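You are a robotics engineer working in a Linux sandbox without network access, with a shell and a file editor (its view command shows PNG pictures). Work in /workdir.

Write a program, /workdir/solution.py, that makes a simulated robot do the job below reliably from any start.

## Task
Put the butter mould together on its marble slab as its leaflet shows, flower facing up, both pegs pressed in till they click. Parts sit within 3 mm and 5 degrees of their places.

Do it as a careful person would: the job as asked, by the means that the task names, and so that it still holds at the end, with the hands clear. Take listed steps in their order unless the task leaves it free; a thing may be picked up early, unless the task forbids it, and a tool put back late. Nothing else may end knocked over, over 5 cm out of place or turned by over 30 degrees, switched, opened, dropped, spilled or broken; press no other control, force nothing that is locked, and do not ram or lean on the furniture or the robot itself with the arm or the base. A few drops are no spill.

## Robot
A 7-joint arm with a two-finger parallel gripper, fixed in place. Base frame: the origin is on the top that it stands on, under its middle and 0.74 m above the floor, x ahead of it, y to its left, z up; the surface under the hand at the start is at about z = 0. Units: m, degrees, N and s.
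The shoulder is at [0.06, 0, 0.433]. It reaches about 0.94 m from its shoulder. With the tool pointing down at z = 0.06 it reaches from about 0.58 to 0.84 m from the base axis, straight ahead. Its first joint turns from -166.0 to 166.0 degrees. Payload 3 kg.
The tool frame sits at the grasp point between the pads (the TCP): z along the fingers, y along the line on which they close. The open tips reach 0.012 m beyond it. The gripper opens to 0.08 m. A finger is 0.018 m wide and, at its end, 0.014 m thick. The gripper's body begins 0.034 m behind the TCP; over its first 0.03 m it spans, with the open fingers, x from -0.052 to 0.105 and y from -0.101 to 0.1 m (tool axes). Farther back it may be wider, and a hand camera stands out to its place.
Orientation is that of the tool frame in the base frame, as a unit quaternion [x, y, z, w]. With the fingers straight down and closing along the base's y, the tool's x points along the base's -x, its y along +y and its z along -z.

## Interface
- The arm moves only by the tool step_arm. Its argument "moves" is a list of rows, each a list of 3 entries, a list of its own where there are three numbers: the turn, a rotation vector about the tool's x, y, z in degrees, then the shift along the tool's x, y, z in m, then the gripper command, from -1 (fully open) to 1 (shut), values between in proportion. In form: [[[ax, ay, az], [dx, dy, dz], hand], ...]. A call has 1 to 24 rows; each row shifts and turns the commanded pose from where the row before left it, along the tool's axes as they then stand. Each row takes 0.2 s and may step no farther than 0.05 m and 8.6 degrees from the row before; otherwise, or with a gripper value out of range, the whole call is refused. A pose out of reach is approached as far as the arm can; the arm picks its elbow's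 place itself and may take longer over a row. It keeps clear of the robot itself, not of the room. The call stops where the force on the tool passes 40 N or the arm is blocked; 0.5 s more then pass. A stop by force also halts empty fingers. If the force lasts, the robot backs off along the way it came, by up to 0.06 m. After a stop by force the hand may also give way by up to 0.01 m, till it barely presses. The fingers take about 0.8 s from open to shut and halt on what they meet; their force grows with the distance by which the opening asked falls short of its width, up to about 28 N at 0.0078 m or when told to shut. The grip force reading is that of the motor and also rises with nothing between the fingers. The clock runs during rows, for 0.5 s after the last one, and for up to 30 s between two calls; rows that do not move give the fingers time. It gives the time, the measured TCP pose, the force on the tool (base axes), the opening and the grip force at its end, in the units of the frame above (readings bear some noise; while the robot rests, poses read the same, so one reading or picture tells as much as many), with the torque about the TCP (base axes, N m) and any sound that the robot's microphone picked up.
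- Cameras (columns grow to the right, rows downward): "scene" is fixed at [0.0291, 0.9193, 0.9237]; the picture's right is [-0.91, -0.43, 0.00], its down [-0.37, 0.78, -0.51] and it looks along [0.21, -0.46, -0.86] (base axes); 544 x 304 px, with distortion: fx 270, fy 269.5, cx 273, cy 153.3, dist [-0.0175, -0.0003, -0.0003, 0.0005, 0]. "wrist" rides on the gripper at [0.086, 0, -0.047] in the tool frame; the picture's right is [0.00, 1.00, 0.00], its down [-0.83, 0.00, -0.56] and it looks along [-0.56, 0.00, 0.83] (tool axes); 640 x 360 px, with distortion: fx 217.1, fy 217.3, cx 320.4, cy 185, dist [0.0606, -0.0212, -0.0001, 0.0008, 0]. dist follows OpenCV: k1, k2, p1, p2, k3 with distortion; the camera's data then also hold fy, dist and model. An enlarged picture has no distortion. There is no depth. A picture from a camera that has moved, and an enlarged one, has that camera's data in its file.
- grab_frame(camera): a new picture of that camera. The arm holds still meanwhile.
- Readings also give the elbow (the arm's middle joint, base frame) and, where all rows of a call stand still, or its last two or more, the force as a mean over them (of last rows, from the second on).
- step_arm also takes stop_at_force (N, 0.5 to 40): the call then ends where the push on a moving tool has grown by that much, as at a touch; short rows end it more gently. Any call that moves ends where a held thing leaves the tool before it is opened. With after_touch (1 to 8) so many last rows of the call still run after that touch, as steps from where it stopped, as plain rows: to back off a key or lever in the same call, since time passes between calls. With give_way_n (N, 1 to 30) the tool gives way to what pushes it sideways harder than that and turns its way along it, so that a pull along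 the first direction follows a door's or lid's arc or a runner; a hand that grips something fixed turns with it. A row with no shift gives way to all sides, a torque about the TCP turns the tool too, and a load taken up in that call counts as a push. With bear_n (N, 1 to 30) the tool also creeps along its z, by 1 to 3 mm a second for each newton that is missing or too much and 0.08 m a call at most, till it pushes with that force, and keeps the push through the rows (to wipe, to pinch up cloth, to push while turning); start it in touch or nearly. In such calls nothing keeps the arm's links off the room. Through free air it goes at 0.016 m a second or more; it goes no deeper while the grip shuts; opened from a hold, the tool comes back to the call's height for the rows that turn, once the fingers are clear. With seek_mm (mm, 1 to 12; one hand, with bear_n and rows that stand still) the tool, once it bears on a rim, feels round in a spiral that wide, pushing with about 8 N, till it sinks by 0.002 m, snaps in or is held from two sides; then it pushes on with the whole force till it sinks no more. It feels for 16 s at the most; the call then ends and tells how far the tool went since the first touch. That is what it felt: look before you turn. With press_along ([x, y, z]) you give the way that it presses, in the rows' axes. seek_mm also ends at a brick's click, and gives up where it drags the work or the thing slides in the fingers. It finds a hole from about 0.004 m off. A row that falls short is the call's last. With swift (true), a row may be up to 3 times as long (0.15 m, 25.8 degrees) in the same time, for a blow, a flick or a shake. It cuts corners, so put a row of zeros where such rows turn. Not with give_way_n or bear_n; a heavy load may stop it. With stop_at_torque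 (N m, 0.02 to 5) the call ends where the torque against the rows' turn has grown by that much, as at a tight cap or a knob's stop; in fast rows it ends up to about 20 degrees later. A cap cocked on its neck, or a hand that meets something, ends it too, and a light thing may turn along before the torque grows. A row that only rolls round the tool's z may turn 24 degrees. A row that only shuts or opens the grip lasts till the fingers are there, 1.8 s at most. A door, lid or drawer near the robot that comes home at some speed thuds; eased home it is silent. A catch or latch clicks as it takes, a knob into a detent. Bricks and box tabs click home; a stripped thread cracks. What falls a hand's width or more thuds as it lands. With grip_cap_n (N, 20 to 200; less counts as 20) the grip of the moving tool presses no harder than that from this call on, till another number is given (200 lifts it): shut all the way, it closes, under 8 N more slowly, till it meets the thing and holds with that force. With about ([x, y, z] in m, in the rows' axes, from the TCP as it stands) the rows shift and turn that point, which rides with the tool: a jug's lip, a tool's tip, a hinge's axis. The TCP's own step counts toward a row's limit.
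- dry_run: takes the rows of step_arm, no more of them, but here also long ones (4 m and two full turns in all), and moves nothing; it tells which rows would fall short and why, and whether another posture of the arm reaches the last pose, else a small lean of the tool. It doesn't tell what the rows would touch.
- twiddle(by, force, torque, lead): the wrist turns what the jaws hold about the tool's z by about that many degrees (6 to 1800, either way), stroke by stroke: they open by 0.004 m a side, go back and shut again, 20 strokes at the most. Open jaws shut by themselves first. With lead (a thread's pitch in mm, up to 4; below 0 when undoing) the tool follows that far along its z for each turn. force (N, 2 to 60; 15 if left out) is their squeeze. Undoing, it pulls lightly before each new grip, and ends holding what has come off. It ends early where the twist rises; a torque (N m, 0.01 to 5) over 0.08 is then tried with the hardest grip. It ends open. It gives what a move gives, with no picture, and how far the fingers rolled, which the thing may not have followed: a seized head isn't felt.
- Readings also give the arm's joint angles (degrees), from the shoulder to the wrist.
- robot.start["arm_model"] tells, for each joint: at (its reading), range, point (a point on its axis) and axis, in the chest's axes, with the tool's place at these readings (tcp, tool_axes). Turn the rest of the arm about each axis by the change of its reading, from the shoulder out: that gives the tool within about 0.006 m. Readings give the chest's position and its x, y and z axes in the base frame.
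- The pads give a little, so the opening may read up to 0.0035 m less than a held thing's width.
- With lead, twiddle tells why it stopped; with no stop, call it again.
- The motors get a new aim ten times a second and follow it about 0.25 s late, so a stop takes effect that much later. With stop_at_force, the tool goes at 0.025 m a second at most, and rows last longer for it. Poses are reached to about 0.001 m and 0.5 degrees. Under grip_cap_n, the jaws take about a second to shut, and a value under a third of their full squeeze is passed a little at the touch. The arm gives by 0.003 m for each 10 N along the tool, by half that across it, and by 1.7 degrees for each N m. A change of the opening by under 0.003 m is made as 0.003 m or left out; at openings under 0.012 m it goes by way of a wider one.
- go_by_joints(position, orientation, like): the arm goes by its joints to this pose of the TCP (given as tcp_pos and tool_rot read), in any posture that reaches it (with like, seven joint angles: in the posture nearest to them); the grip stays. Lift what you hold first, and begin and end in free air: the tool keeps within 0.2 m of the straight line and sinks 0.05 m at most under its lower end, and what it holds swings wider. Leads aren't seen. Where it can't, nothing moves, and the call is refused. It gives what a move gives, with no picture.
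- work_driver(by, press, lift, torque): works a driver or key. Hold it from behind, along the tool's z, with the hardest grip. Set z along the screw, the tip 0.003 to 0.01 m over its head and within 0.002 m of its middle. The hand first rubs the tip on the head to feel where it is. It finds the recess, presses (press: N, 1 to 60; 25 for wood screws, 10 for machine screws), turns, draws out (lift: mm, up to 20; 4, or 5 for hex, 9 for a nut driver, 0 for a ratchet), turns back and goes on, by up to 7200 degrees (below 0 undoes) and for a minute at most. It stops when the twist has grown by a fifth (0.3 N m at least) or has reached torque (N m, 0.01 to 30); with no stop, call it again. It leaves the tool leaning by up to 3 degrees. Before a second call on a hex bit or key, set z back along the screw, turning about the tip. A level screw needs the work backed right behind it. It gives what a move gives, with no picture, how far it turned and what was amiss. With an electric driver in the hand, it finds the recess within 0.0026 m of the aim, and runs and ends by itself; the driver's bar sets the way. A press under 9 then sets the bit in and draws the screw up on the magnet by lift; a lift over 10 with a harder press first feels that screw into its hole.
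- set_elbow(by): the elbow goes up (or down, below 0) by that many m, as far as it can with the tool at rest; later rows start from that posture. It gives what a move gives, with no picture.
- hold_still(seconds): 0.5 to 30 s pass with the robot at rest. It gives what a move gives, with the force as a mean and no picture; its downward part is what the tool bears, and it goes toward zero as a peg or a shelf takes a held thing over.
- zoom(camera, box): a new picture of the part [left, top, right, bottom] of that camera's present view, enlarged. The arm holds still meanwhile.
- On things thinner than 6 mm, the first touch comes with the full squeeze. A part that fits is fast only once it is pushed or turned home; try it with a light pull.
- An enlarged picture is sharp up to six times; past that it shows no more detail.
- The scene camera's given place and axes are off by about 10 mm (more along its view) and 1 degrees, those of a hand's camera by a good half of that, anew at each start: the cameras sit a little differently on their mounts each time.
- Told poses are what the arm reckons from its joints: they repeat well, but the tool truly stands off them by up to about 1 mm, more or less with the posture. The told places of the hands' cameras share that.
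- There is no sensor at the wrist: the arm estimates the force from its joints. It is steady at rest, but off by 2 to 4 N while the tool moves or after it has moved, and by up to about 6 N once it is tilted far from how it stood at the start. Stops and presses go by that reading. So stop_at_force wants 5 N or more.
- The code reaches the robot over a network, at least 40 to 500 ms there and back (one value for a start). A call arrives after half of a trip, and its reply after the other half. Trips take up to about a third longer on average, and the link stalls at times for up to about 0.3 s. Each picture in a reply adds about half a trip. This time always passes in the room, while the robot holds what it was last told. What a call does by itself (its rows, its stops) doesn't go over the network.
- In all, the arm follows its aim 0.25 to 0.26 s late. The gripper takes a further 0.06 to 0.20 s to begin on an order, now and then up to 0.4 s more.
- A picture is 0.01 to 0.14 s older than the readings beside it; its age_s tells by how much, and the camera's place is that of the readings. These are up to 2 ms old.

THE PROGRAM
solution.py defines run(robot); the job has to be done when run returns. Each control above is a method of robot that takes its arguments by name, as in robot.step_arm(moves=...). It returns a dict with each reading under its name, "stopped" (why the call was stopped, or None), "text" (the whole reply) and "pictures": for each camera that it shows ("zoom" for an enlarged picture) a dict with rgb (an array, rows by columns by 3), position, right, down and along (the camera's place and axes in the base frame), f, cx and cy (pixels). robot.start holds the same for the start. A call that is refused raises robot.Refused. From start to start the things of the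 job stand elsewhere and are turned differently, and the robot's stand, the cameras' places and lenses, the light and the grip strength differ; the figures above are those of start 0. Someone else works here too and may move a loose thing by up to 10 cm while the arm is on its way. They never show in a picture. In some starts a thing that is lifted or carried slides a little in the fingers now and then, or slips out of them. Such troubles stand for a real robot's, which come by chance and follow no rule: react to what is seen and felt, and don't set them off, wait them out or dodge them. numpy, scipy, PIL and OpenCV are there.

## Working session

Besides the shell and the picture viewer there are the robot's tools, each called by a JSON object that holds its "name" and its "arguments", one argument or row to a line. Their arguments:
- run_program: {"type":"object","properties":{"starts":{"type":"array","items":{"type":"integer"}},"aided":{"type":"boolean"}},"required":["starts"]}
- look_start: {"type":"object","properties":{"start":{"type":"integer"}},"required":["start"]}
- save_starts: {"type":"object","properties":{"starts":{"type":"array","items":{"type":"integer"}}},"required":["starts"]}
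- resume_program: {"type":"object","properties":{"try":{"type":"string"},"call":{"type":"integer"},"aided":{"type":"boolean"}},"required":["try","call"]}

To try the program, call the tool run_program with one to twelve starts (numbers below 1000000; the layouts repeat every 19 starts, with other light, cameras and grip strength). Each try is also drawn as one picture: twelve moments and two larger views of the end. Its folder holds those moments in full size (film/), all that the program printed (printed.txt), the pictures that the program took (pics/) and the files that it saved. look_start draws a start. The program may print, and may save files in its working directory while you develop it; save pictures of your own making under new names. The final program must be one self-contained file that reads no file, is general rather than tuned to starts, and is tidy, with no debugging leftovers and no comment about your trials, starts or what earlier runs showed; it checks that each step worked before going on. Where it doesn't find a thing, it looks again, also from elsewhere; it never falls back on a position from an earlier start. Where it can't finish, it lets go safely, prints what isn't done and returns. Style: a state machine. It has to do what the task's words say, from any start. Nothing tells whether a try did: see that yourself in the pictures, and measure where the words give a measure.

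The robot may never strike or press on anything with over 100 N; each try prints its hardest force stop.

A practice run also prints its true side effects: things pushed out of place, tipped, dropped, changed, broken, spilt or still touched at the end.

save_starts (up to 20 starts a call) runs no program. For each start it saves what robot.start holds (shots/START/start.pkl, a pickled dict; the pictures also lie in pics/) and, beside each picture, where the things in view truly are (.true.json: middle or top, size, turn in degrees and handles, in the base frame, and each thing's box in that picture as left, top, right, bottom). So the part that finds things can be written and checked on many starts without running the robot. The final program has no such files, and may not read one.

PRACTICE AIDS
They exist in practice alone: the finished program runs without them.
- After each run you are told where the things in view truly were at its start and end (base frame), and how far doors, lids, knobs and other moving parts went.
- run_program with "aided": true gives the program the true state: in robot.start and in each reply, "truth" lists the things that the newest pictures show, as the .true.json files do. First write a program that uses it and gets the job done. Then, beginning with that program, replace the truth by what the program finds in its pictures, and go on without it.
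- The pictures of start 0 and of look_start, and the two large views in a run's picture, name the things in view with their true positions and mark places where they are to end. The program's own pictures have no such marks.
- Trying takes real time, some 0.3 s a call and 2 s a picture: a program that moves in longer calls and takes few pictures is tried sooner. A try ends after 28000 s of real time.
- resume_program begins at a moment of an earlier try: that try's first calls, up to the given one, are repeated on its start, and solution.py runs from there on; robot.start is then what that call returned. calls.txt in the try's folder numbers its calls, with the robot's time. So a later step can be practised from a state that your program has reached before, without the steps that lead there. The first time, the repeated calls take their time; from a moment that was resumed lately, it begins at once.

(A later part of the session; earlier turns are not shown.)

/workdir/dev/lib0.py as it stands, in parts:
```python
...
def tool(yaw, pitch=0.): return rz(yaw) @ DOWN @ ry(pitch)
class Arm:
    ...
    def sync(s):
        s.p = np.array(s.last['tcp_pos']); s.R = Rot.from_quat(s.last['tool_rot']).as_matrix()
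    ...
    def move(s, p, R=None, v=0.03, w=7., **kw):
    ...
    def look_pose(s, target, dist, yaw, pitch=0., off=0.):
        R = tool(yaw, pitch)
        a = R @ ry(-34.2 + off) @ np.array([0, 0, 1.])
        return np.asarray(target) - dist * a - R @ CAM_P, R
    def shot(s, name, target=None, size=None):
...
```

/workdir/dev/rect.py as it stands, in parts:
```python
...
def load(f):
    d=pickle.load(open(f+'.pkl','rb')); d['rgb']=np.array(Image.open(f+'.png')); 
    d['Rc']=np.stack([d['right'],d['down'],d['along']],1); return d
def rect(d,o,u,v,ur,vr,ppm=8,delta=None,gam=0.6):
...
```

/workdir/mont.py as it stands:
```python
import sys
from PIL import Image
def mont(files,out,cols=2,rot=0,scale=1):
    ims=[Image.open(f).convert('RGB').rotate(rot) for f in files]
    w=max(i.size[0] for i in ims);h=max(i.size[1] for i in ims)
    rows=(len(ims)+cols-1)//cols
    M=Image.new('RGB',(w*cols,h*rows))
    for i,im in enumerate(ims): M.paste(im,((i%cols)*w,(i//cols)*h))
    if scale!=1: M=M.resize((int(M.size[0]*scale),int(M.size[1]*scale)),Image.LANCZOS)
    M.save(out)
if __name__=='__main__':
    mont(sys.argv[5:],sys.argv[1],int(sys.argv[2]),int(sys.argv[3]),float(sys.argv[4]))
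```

View /tmp/a.png

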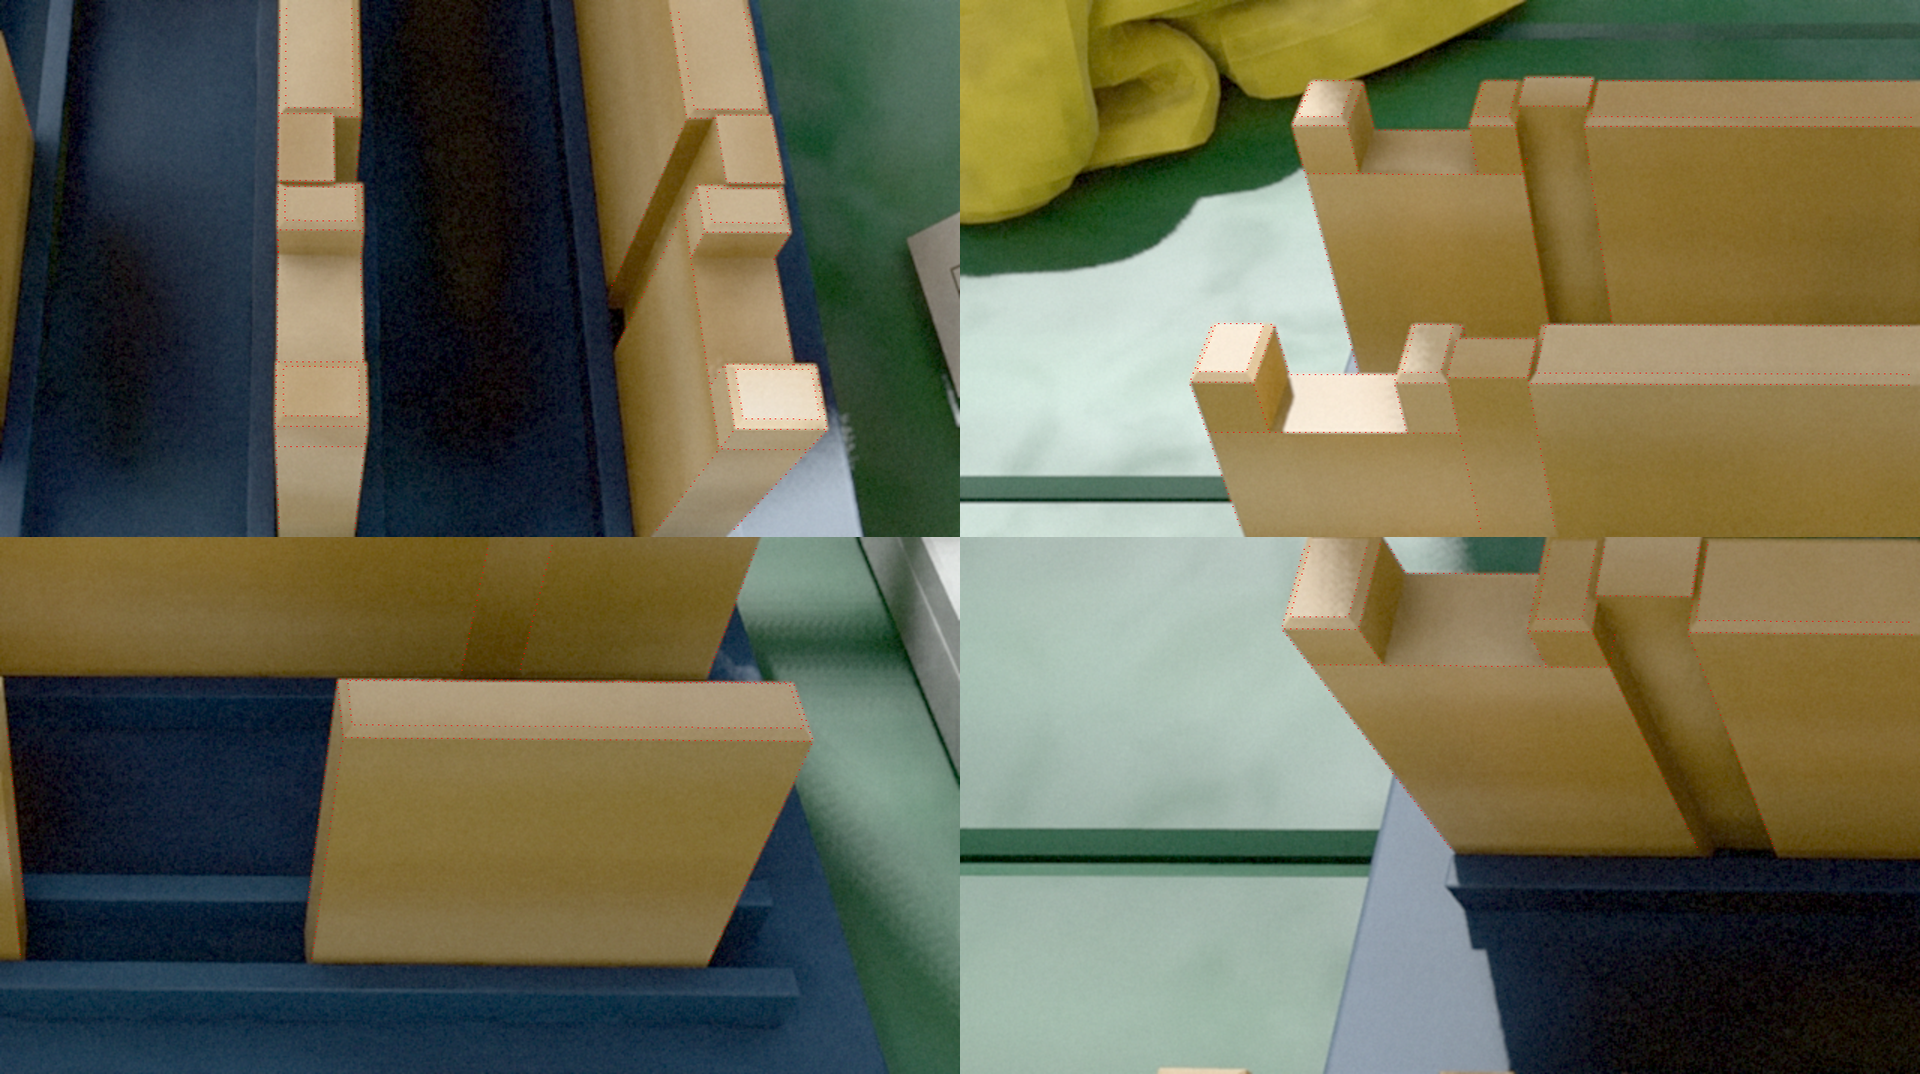

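```bash
cd /workdir/dev; cat > t2.py <<'E'
from rect import *
th=pickle.load(open('th_slab.pkl','rb'))
dl=np.array([th['dx']/1e3,th['dy']/1e3,th['dz']/1e3,*np.radians([th['ax'],th['ay'],th['az']])])
L=lambda n:load('/workdir/runs/004_start6/'+n)
def vert(n,c,ur,vr,ppm=6):
    d=L(n);a=np.array(c)-d['position'];a[2]=0;a/=np.linalg.norm(a)
    return rect(d,c,[a[1],-a[0],0],[0,0,-1],ur,vr,ppm,dl)
a=rect(L('parts_a_0'),[.26,.277,.022],[0,1,0],[1,0,0],(-60,60),(-32,32),7,dl)
b=rect(L('parts_b_2'),[.28,.171,.008],[1,0,0],[0,0,-1],(-60,60),(-40,8),7,dl,gam=.4)
c=vert('parts_b_3',[.37,.18,.008],(-20,20),(-125,10))
d=vert('parts_b_1',[.355,.277,.008],(-30,30),(-125,10))
e=rect(L('parts_b_2'),[.28,.18,.036],[1,0,0],[0,1,0],(-60,60),(-14,14),7,dl)
M=Image.new('RGB',(1460,1000));M.paste(a,(0,0));M.paste(b,(0,450));M.paste(e,(0,790));M.paste(c,(850,0));M.paste(d,(1100,0));M.save('/tmp/a.png')
E
python3 t2.py
```

```text
(no output)
```

View /tmp/a.png

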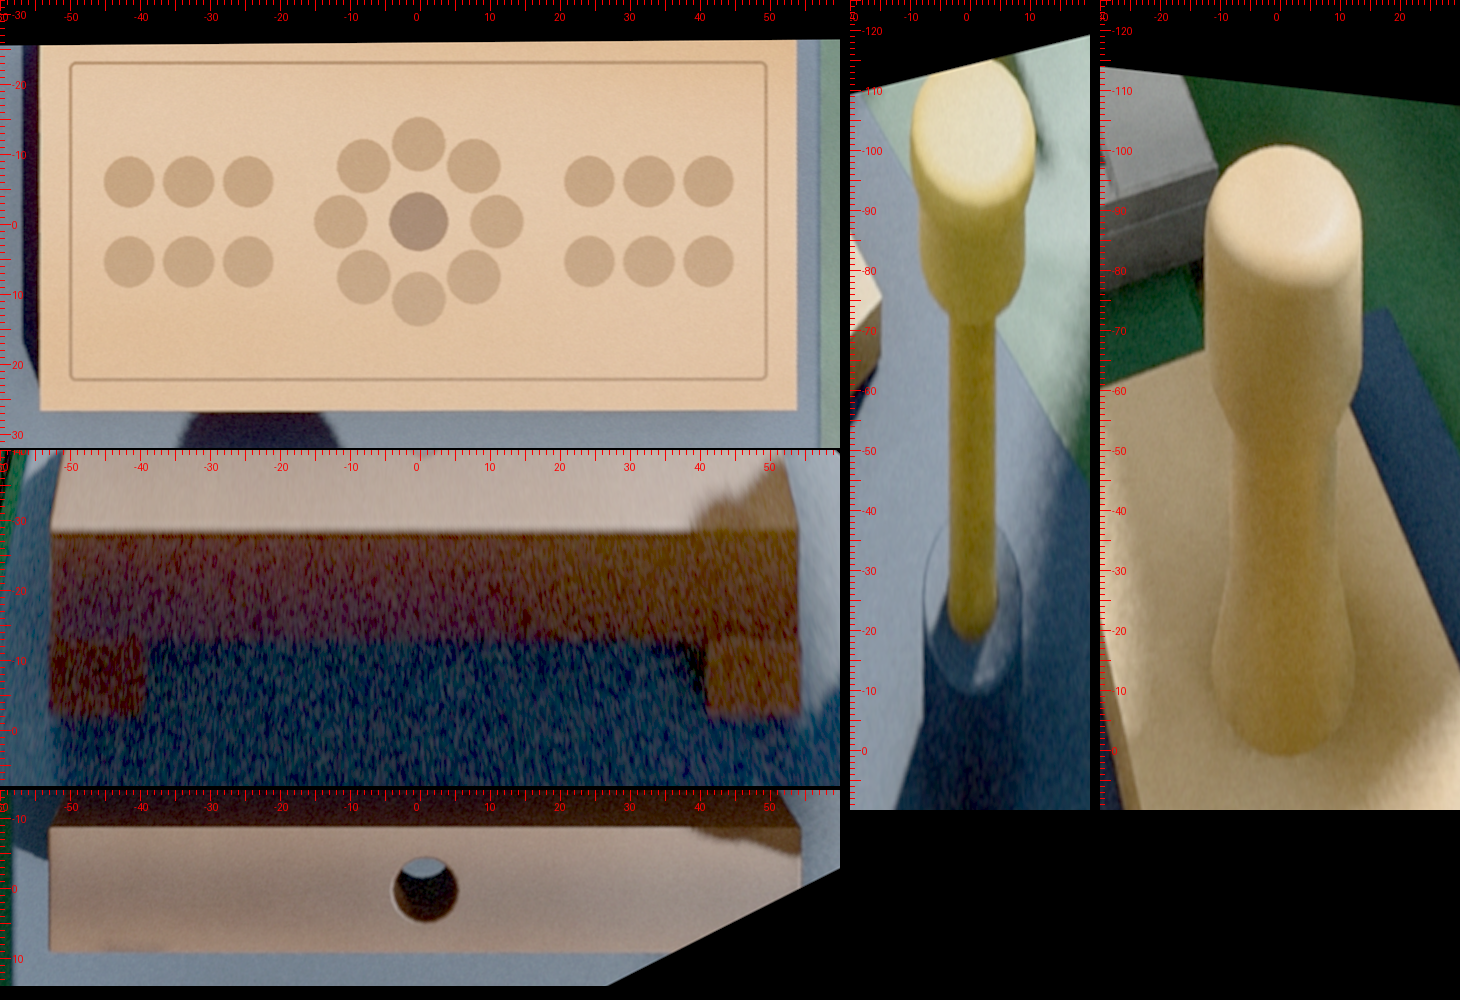

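```bash
cd /workdir/dev; cat > e4.py <<'E'
def run(robot):
    A = Arm(robot)
    def rd(tag, r):
        A.last = r; A.sync()
        e = (A.p - ref[0])*1e3; er = np.degrees(Rot.from_matrix(ref[1].T @ A.R).as_rotvec())
        print(tag, r['t'], e.round(1), er.round(2), r['force'], r['joint angles'], r['stopped'] or '')
    A.move([0.42,-0.05,0.3], tool(90))
    for name,t,size in (('side_a',[0.37,0.155,0.07],0.2),('side_b',[0.355,0.277,0.06],0.2)):
        p,R = A.look_pose(t, 0.2, 105 if name=='side_a' else 180, -40)
        if name=='side_b':
            A.move([0.42,-0.05,0.3], tool(90)); p,R = A.look_pose([0.355,0.277,0.06], 0.2, -90+15, -35)
            A.move([0.33,0.4,0.3], tool(0)); A.move(p+[0,0,0.1],R)
        A.move(p,R); robot.hold_still(seconds=0.5); A.shot(name,t,size); A.shot(name+'_0',np.array(t)+[0,0,0.025],0.1)
        if name=='side_a': A.shot('side_a_1',[0.28,0.13,0.02],0.14)
    A.move(A.p+[0,0,0.1]); A.move([0.31,0.48,0.2], tool(90)); A.move([0.31,0.48,0.14], tool(90))
    ref = (np.array([0.31,0.48,0.14]), tool(90))
    rd('hold', robot.hold_still(seconds=0.5))
    Z=[[0,0,0],[0,0,0],-1]
    for d in ([.0003,0,0],)*8+([-.0003,0,0],)*8+([0,.0003,0],)*6+([0,-.0003,0],)*6:
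        rd('small %s' % d, robot.step_arm(moves=[[[0,0,0],d,-1]]))
    for i in range(5): rd('down', robot.step_arm(moves=[[[0,0,0],[0,0,.004],-1]]))
    for i in range(2): rd('down slow', robot.step_arm(moves=[[[0,0,0],[0,0,.001],-1]]*10))
    rd('up', robot.step_arm(moves=[[[0,0,0],[0,0,-.02],-1]]*2))
    for k in range(3):
        rows=[]; prev=np.zeros(6)
        for i in range(12):
            a=(1-(i+1)/12)*(-1)**i*np.array([.5,.5,.5,.0012,.0012,.0012])
            rows.append([(a-prev)[:3].tolist(),(a-prev)[3:].tolist(),-1]); prev=a
        rd('dither', robot.step_arm(moves=rows))
    for a in ([0,0,.15],)*6+([0,0,-.15],)*6:
        rd('small %s' % a, robot.step_arm(moves=[[a,[0,0,0],-1]]))
E
cat lib0.py e4.py > ../solution.py
```

```text
(no output)
```

{"name": "run_program", "arguments": {
  "starts": [6],
  "aided": true
}}

```text
start 6: the program ran to its end; ended at 81 s after 68 calls; force stops 0; side effects: none; picture: runs/007_start6/film.png
truly, at the start (base frame, m): grooved marble slab middle [0.31, 0.48, 0.012], turned -90.0 degrees; long mould board middle [0.31, 0.738, 0.047], turned -90.0 degrees; short mould board middle [0.25, 0.793, 0.043], turned -90.0 degrees; walnut yoke middle [0.28, 0.18, 0.022], turned -90.0 degrees; long mould board middle [0.37, 0.737, 0.047], turned 90.0 degrees; short mould board middle [0.249, 0.683, 0.043], turned -90.0 degrees; walnut yoke middle [0.28, 0.13, 0.022], turned -90.0 degrees; carved flower print middle [0.26, 0.277, 0.015], turned -90.0 degrees; butter plunger middle [0.355, 0.277, 0.054], turned -90.0 degrees; boxwood peg middle [0.37, 0.18, 0.06], turned 180.0 degrees; boxwood peg middle [0.37, 0.13, 0.06], turned 180.0 degrees; teal swim shorts middle [0.545, 0.029, 0.031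], its own corners (two of the hem, then the upper outer ends) [[0.502, 0.061, 0.001], [0.532, -0.051, 0.001], [0.578, -0.013, 0.004], [0.599, 0.022, 0.001]], the middle of its top edge [0.655, 0.006, 0.02], 24% lying open; mould parts board middle [0.31, 0.225, 0.017], turned -90.0 degrees; butter mould leaflet middle [0.538, 0.496, 0.133], turned -85.0 degrees
truly, at the end (base frame, m): grooved marble slab middle [0.31, 0.48, 0.012], turned -90.0 degrees; long mould board middle [0.31, 0.738, 0.047], turned -90.0 degrees; short mould board middle [0.25, 0.793, 0.043], turned -90.0 degrees; walnut yoke middle [0.28, 0.18, 0.022], turned -90.0 degrees; long mould board middle [0.37, 0.737, 0.047], turned 90.0 degrees; short mould board middle [0.249, 0.683, 0.043], turned -90.0 degrees; walnut yoke middle [0.28, 0.13, 0.022], turned -90.0 degrees; carved flower print middle [0.26, 0.277, 0.015], turned -90.0 degrees; butter plunger middle [0.355, 0.277, 0.054], turned -90.0 degrees; boxwood peg middle [0.37, 0.18, 0.06], turned 180.0 degrees; boxwood peg middle [0.37, 0.13, 0.06], turned 180.0 degrees; butter mould leaflet middle [0.538, 0.496, 0.133], turned -85.0 degrees; mould parts board middle [0.31, 0.225, 0.017], turned -90.0 degrees; mould board rack middle [0.31, 0.738, 0.009], turned -90.0 degrees
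 0.2   0.2 -12.3] [ 0.41  0.24 -0.  ] [0.4, 1.4, -0.8] [81.3, 32.8, -16.4, 126.2, 21.6, 23.5, -42.5] 
down 55.5 [  0.5   0.3 -16.1] [ 0.41  0.24 -0.  ] [0.2, 1.0, -1.4] [81.1, 33.3, -16.1, 126.0, 21.8, 23.2, -42.6] 
down 56.3 [  0.6   0.2 -20.9] [0.32 0.16 0.16] [-0.3, 0.0, -0.2] [80.7, 34.0, -15.7, 125.8, 22.0, 22.8, -42.8] 
down slow 58.9 [  0.3   0.2 -30.1] [ 0.32  0.16 -0.  ] [0.3, 0.4, 0.2] [80.1, 35.4, -14.9, 125.3, 22.5, 21.8, -43.2] 
down slow 61.5 [  0.1   0.7 -40.6] [ 0.32  0.16 -0.  ] [0.3, 1.1, -0.4] [79.3, 36.9, -14.0, 124.6, 22.9, 20.9, -43.5] 
up 62.5 [ 0.  -0.2 -0.9] [ 0.41  0.24 -0.  ] [0.5, 0.6, -0.8] [81.3, 31.0, -16.7, 126.9, 19.9, 24.5, -41.3] 
dither 65.4 [ 0.1  0.  -0.4] [ 0.24  0.08 -0.08] [0.3, 0.1, 0.3] [81.0, 30.9, -16.4, 126.9, 19.9, 24.6, -41.5] 
dither 68.4 [ 0.5  0.2 -0.2] [ 0.24  0.08 -0.08] [1.9, 1.8, -1.2] [80.9, 30.9, -16.4, 126.9, 19.9, 24.6, -41.5] 
dither 71.4 [ 0.6  0.2 -0.3] [ 0.16  0.32 -0.16] [-0.1, 0.5, -1.3] [81.9, 31.1, -17.2, 126.6, 20.7, 25.0, -42.1] 
small [0, 0, 0.15] 72.2 [ 0.7  0.2 -0.2] [ 0.16  0.32 -0.16] [0.1, 0.5, -1.2] [81.9, 31.1, -17.2, 126.6, 20.7, 25.0, -42.1] 
small [0, 0, 0.15] 73.0 [ 0.6  0.2 -0.2] [ 0.16  0.32 -0.16] [0.0, 0.5, -1.2] [81.9, 31.1, -17.2, 126.6, 20.7, 25.0, -42.1] 
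small [0, 0, 0.15] 73.7 [ 0.7  0.2 -0.2] [0.16 0.32 0.4 ] [0.1, 0.7, -1.5] [81.9, 31.1, -17.3, 126.6, 20.8, 25.1, -41.6] 
small [0, 0, 0.15] 74.5 [ 0.7  0.2 -0.3] [0.16 0.32 0.4 ] [0.1, 0.8, -1.4] [81.9, 31.2, -17.3, 126.6, 20.8, 25.1, -41.6] 
small [0, 0, 0.15] 75.3 [ 0.7  0.3 -0.2] [0.16 0.32 0.4 ] [0.1, 0.8, -1.4] [81.9, 31.1, -17.3, 126.6, 20.8, 25.1, -41.6] 
small [0, 0, 0.15] 76.1 [ 0.7  0.3 -0.2] [0.08 0.24 0.97] [0.3, 1.1, -1.8] [82.0, 31.2, -17.4, 126.6, 20.9, 25.1, -41.2] 
small [0, 0, -0.15] 76.9 [ 0.7  0.2 -0.3] [0.08 0.24 0.97] [0.3, 1.1, -1.8] [82.0, 31.2, -17.4, 126.6, 20.9, 25.1, -41.2] 
small [0, 0, -0.15] 77.7 [ 0.7  0.2 -0.3] [0.08 0.24 0.4 ] [-0.1, 1.4, -2.1] [81.9, 31.2, -17.3, 126.6, 20.8, 25.0, -41.6] 
small [0, 0, -0.15] 78.4 [ 0.7  0.2 -0.3] [0.08 0.24 0.4 ] [-0.2, 1.3, -1.9] [81.9, 31.2, -17.3, 126.6, 20.8, 25.0, -41.6] 
small [0, 0, -0.15] 79.2 [ 0.7  0.2 -0.3] [0.08 0.24 0.4 ] [-0.2, 1.4, -1.9] [81.9, 31.2, -17.3, 126.6, 20.8, 25.0, -41.6] 
small [0, 0, -0.15] 80.0 [ 0.7  0.3 -0.4] [ 0.16  0.32 -0.16] [-0.3, 1.2, -1.2] [81.8, 31.1, -17.2, 126.6, 20.7, 25.0, -42.0] 
small [0, 0, -0.15] 80.8 [ 0.7  0.3 -0.3] [ 0.16  0.32 -0.16] [-0.3, 1.3, -1.2] [81.8, 31.1, -17.2, 126.6, 20.7, 25.0, -42.0]
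```

```bash
cd /workdir; head -n 52 runs/007_start6/printed.txt | cut -c1-150; cd runs/007_start6;  python3 ../../mont.py /tmp/a.png 3 180 1 side_*.png
```

```text
move [ 0.42 -0.05  0.3 ] err mm [-0.3  0.   1. ] [-0.   -0.16 -0.08] F [-0.6, -0.2, -1.7] q [15.8, -21.3, -26.1, 160.8, -14.3, 39.4, -87.7] 
move [0.3948 0.0624 0.1432] err mm [ 0.6  0.2 -0.9] [-0.03  0.21 -0.03] F [1.1, 3.1, -1.3] q [37.6, 21.0, -37.6, 150.5, 70.4, 55.4, -168.4] 
move [ 0.42 -0.05  0.3 ] err mm [-0.3 -1.   0.3] [0.   0.16 0.16] F [1.8, 1.2, -1.5] q [17.8, -21.5, -28.5, 160.8, -16.1, 39.4, -86.1] 
move [0.33 0.4  0.3 ] err mm [-0.4  1.2  1.6] [-0.23  0.   -0.11] F [0.3, 0.3, -0.4] q [32.3, 0.3, 23.8, 139.5, 0.0, 40.0, 56.0] 
move [0.3319 0.3631 0.2413] err mm [-0.1 -1.3 -0.2] [-0.    0.13  0.18] F [0.2, -0.9, -0.3] q [134.8, 53.7, -75.2, 127.6, 27.8, 66.6, 112.5] 
move [0.3319 0.3631 0.1413] err mm [-0.1  0.3  0. ] [ 0.01  0.05 -0.09] F [0.5, -1.2, 0.6] q [127.6, 62.9, -63.1, 124.7, 38.2, 60.1, 111.2] 
move [0.3318 0.3634 0.2413] err mm [0.2 0.  0.8] [ 0.05  0.11 -0.09] F [-0.6, 0.9, -2.1] q [135.5, 56.6, -76.3, 127.0, 30.5, 68.2, 110.1] 
move [0.31 0.48 0.2 ] err mm [-0.1  0.1 -0.4] [-0.24  0.08 -0.  ] F [0.4, -0.3, -0.6] q [84.7, 22.7, -21.1, 128.6, 15.7, 31.3, -38.4] 
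move [0.31 0.48 0.14] err mm [ 1.   0.  -0.4] [0.24 0.08 0.16] F [-0.2, -1.0, -0.1] q [82.3, 31.2, -17.6, 126.7, 21.1, 24.8, -42.2] 
hold 30.4 [ 0.1 -0.1 -0.4] [ 0.32  0.16 -0.  ] [0.5, -0.3, -1.3] [82.3, 31.1, -17.6, 126.8, 21.0, 24.7, -42.1] 
small [0.0003, 0, 0] 31.2 [ 0.1 -0.1 -0.5] [ 0.32  0.16 -0.  ] [0.5, -0.2, -1.3] [82.3, 31.2, -17.6, 126.8, 21.0, 24.7, -42.1] 
small [0.0003, 0, 0] 32.0 [ 0.1 -0.1 -0.5] [ 0.32  0.16 -0.  ] [0.5, -0.3, -1.3] [82.3, 31.2, -17.6, 126.8, 21.0, 24.7, -42.1] 
small [0.0003, 0, 0] 32.8 [ 0.1 -0.1 -0.5] [ 0.32  0.16 -0.  ] [0.4, -0.3, -1.4] [82.3, 31.2, -17.6, 126.8, 21.0, 24.7, -42.1] 
small [0.0003, 0, 0] 33.5 [ 0.  -1.2 -0.4] [ 0.32  0.16 -0.  ] [1.0, 0.7, -1.8] [82.3, 31.0, -17.6, 127.1, 21.0, 24.6, -42.1] 
small [0.0003, 0, 0] 34.3 [ 0.1 -1.1 -0.4] [ 0.32  0.16 -0.  ] [0.9, 0.7, -1.8] [82.3, 31.0, -17.6, 127.0, 21.0, 24.6, -42.1] 
small [0.0003, 0, 0] 35.1 [ 0.1 -1.1 -0.4] [ 0.32  0.16 -0.  ] [1.0, 0.7, -1.7] [82.3, 31.0, -17.6, 127.0, 21.0, 24.6, -42.1] 
small [0.0003, 0, 0] 35.9 [ 0.3 -2.5 -0.6] [ 0.32  0.16 -0.  ] [0.6, 0.6, -1.6] [82.2, 31.0, -17.6, 127.3, 21.0, 24.5, -42.2] 
small [0.0003, 0, 0] 36.7 [ 0.3 -2.4 -0.5] [ 0.32  0.16 -0.  ] [0.6, 0.7, -1.6] [82.2, 31.0, -17.6, 127.2, 21.0, 24.5, -42.2] 
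small [-0.0003, 0, 0] 37.5 [ 0.3 -2.4 -0.5] [ 0.32  0.16 -0.  ] [0.6, 0.7, -1.7] [82.2, 31.0, -17.6, 127.2, 21.0, 24.5, -42.2] 
small [-0.0003, 0, 0] 38.2 [ 0.9 -1.4 -0.5] [ 0.32  0.16 -0.  ] [0.4, 1.0, -1.5] [82.2, 31.1, -17.6, 127.0, 21.0, 24.6, -42.2] 
small [-0.0003, 0, 0] 39.0 [ 0.8 -1.5 -0.6] [ 0.32  0.16 -0.  ] [0.4, 1.0, -1.5] [82.2, 31.1, -17.6, 127.0, 21.0, 24.6, -42.2] 
small [-0.0003, 0, 0] 39.8 [-0.4 -1.  -0.7] [ 0.32  0.16 -0.  ] [0.8, 1.5, -1.9] [82.3, 31.1, -17.5, 127.1, 21.0, 24.6, -42.1] 
small [-0.0003, 0, 0] 40.6 [-0.3 -1.  -0.7] [ 0.32  0.16 -0.  ] [0.8, 1.5, -1.9] [82.3, 31.1, -17.5, 127.1, 21.0, 24.6, -42.1] 
small [-0.0003, 0, 0] 41.4 [ 0.2 -0.1 -0.5] [ 0.32  0.16 -0.  ] [0.3, 1.2, -1.3] [82.3, 31.2, -17.5, 126.8, 21.0, 24.7, -42.1] 
small [-0.0003, 0, 0] 42.2 [ 0.1 -0.2 -0.6] [ 0.32  0.16 -0.  ] [0.3, 1.2, -1.5] [82.3, 31.2, -17.5, 126.8, 21.0, 24.7, -42.1] 
small [-0.0003, 0, 0] 42.9 [ 0.1 -0.2 -0.5] [ 0.32  0.16 -0.  ] [0.2, 1.2, -1.5] [82.3, 31.2, -17.5, 126.8, 21.0, 24.7, -42.1] 
small [0, 0.0003, 0] 43.7 [ 0.1 -0.2 -0.5] [ 0.32  0.16 -0.  ] [0.3, 1.3, -1.4] [82.3, 31.2, -17.5, 126.8, 21.0, 24.7, -42.1] 
small [0, 0.0003, 0] 44.5 [-0.7  0.3 -0.6] [ 0.32  0.16 -0.  ] [0.6, 1.1, -1.7] [82.4, 31.2, -17.5, 126.9, 20.9, 24.7, -41.9] 
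small [0, 0.0003, 0] 45.4 [-0.6  0.3 -0.6] [ 0.32  0.16 -0.  ] [0.6, 1.0, -1.6] [82.3, 31.2, -17.5, 126.9, 21.0, 24.7, -41.9] 
small [0, 0.0003, 0] 46.1 [-0.6  0.3 -0.6] [ 0.32  0.16 -0.  ] [0.6, 1.1, -1.7] [82.3, 31.2, -17.5, 126.9, 21.0, 24.7, -41.9] 
small [0, 0.0003, 0] 46.9 [-0.6  0.3 -0.6] [ 0.32  0.16 -0.  ] [0.7, 1.0, -1.6] [82.3, 31.2, -17.5, 126.9, 21.0, 24.7, -41.9] 
small [0, 0.0003, 0] 47.7 [-1.8  0.7 -0.8] [ 0.32  0.16 -0.  ] [0.3, 0.8, -1.8] [82.4, 31.2, -17.5, 126.9, 20.9, 24.6, -41.8] 
small [0, -0.0003, 0] 48.5 [-1.7  0.7 -0.8] [ 0.32  0.16 -0.  ] [0.3, 0.8, -1.8] [82.4, 31.2, -17.5, 126.9, 20.9, 24.6, -41.8] 
small [0, -0.0003, 0] 49.3 [-1.7  0.7 -0.8] [ 0.32  0.16 -0.  ] [0.4, 0.8, -1.8] [82.4, 31.2, -17.5, 126.9, 20.9, 24.6, -41.8] 
small [0, -0.0003, 0] 50.0 [-0.5  0.2 -0.9] [ 0.32  0.16 -0.  ] [0.7, 0.8, -2.0] [82.3, 31.2, -17.5, 126.9, 20.9, 24.6, -41.9] 
small [0, -0.0003, 0] 50.8 [-0.5  0.2 -1. ] [ 0.32  0.16 -0.  ] [0.9, 0.8, -2.0] [82.3, 31.2, -17.5, 126.9, 20.9, 24.6, -41.9] 
small [0, -0.0003, 0] 51.6 [-0.5  0.2 -0.9] [ 0.32  0.16 -0.  ] [0.7, 0.9, -2.0] [82.3, 31.2, -17.5, 126.9, 20.9, 24.6, -41.9] 
small [0, -0.0003, 0] 52.4 [ 0.4 -0.1  0.3] [ 0.32  0.16 -0.  ] [1.1, 0.5, -1.9] [82.3, 31.0, -17.6, 126.9, 20.9, 24.7, -42.0] 
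down 53.2 [ 0.2 -0.2 -3.9] [ 0.32  0.16 -0.  ] [0.9, 1.6, -0.6] [81.9, 31.6, -17.2, 126.7, 21.1, 24.4, -42.2] 
down 54.0 [ 0.   0.2 -8.3] [ 0.32  0.16 -0.  ] [0.1, 0.8, -0.4] [81.6, 32.3, -16.8, 126.5, 21.3, 23.9, -42.3] 
down 54.7 [  0.2   0.2 -12.3] [ 0.41  0.24 -0.  ] [0.4, 1.4, -0.8] [81.3, 32.8, -16.4, 126.2, 21.6, 23.5, -42.5] 
down 55.5 [  0.5   0.3 -16.1] [ 0.41  0.24 -0.  ] [0.2, 1.0, -1.4] [81.1, 33.3, -16.1, 126.0, 21.8, 23.2, -42.6] 
down 56.3 [  0.6   0.2 -20.9] [0.32 0.16 0.16] [-0.3, 0.0, -0.2] [80.7, 34.0, -15.7, 125.8, 22.0, 22.8, -42.8] 
down slow 58.9 [  0.3   0.2 -30.1] [ 0.32  0.16 -0.  ] [0.3, 0.4, 0.2] [80.1, 35.4, -14.9, 125.3, 22.5, 21.8, -43.2] 
down slow 61.5 [  0.1   0.7 -40.6] [ 0.32  0.16 -0.  ] [0.3, 1.1, -0.4] [79.3, 36.9, -14.0, 124.6, 22.9, 20.9, -43.5] 
up 62.5 [ 0.  -0.2 -0.9] [ 0.41  0.24 -0.  ] [0.5, 0.6, -0.8] [81.3, 31.0, -16.7, 126.9, 19.9, 24.5, -41.3] 
dither 65.4 [ 0.1  0.  -0.4] [ 0.24  0.08 -0.08] [0.3, 0.1, 0.3] [81.0, 30.9, -16.4, 126.9, 19.9, 24.6, -41.5] 
dither 68.4 [ 0.5  0.2 -0.2] [ 0.24  0.08 -0.08] [1.9, 1.8, -1.2] [80.9, 30.9, -16.4, 126.9, 19.9, 24.6, -41.5] 
dither 71.4 [ 0.6  0.2 -0.3] [ 0.16  0.32 -0.16] [-0.1, 0.5, -1.3] [81.9, 31.1, -17.2, 126.6, 20.7, 25.0, -42.1] 
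small [0, 0, 0.15] 72.2 [ 0.7  0.2 -0.2] [ 0.16  0.32 -0.16] [0.1, 0.5, -1.2] [81.9, 31.1, -17.2, 126.6, 20.7, 25.0, -42.1] 
small [0, 0, 0.15] 73.0 [ 0.6  0.2 -0.2] [ 0.16  0.32 -0.16] [0.0, 0.5, -1.2] [81.9, 31.1, -17.2, 126.6, 20.7, 25.0, -42.1] 
small [0, 0, 0.15] 73.7 [ 0.7  0.2 -0.2] [0.16 0.32 0.4 ] [0.1, 0.7, -1.5] [81.9, 31.1, -17.3, 126.6, 20.8, 25.1, -41.6] 
```

View /tmp/a.png

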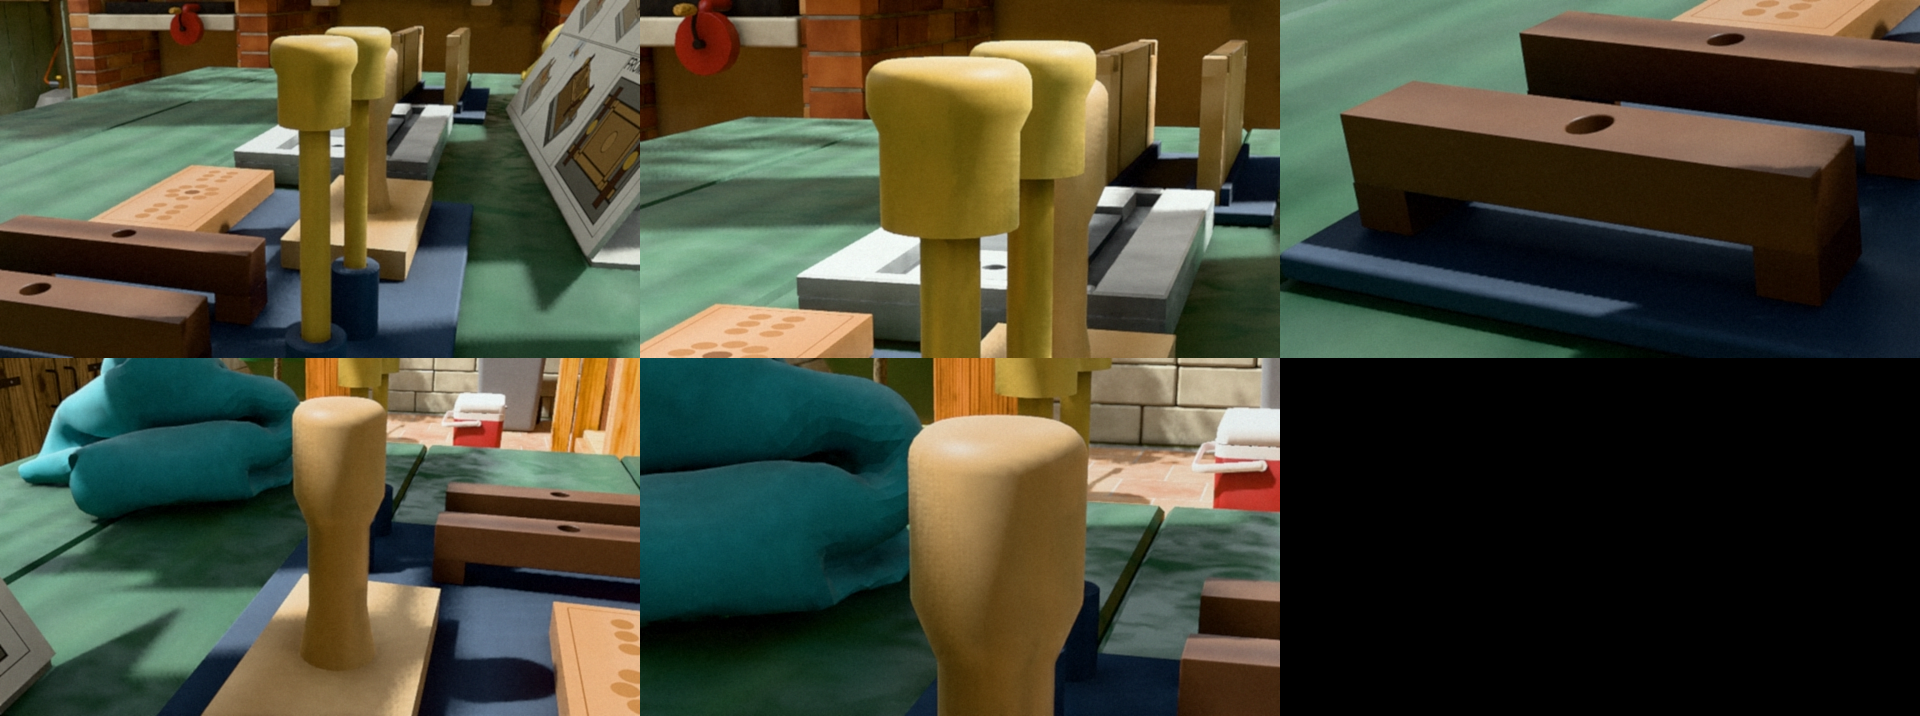

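```bash
cd /workdir/dev; cat > t2.py <<'E'
from rect import *
th=pickle.load(open('th_slab.pkl','rb'))
dl=np.array([th['dx']/1e3,th['dy']/1e3,th['dz']/1e3,*np.radians([th['ax'],th['ay'],th['az']])])
L=lambda n:load('/workdir/runs/007_start6/'+n)
def vert(n,c,ur,vr,ppm=6):
    d=L(n);a=np.array(c)-d['position'];a[2]=0;a/=np.linalg.norm(a)
    return rect(d,c,[a[1],-a[0],0],[0,0,-1],ur,vr,ppm,dl)
a=vert('side_a_0',[.37,.13,.008],(-16,16),(-112,-72),14)
b=rect(L('side_a_1'),[.28,.121,.008],[1,0,0],[0,0,-1],(-60,60),(-32,4),8,dl,gam=.5)
c=vert('side_b',[.355,.277,.008],(-20,20),(-100,0),9)
d=rect(L('side_b'),[.355,.331,.008],[1,0,0],[0,0,-1],(-32,32),(-20,4),8,dl,gam=.5)
M=Image.new('RGB',(1350,900));M.paste(a,(0,0));M.paste(b,(0,570));M.paste(c,(980,0));M.paste(d,(460,0));M.save('/tmp/a.png')
E
python3 t2.py
```

```text
(no output)
```

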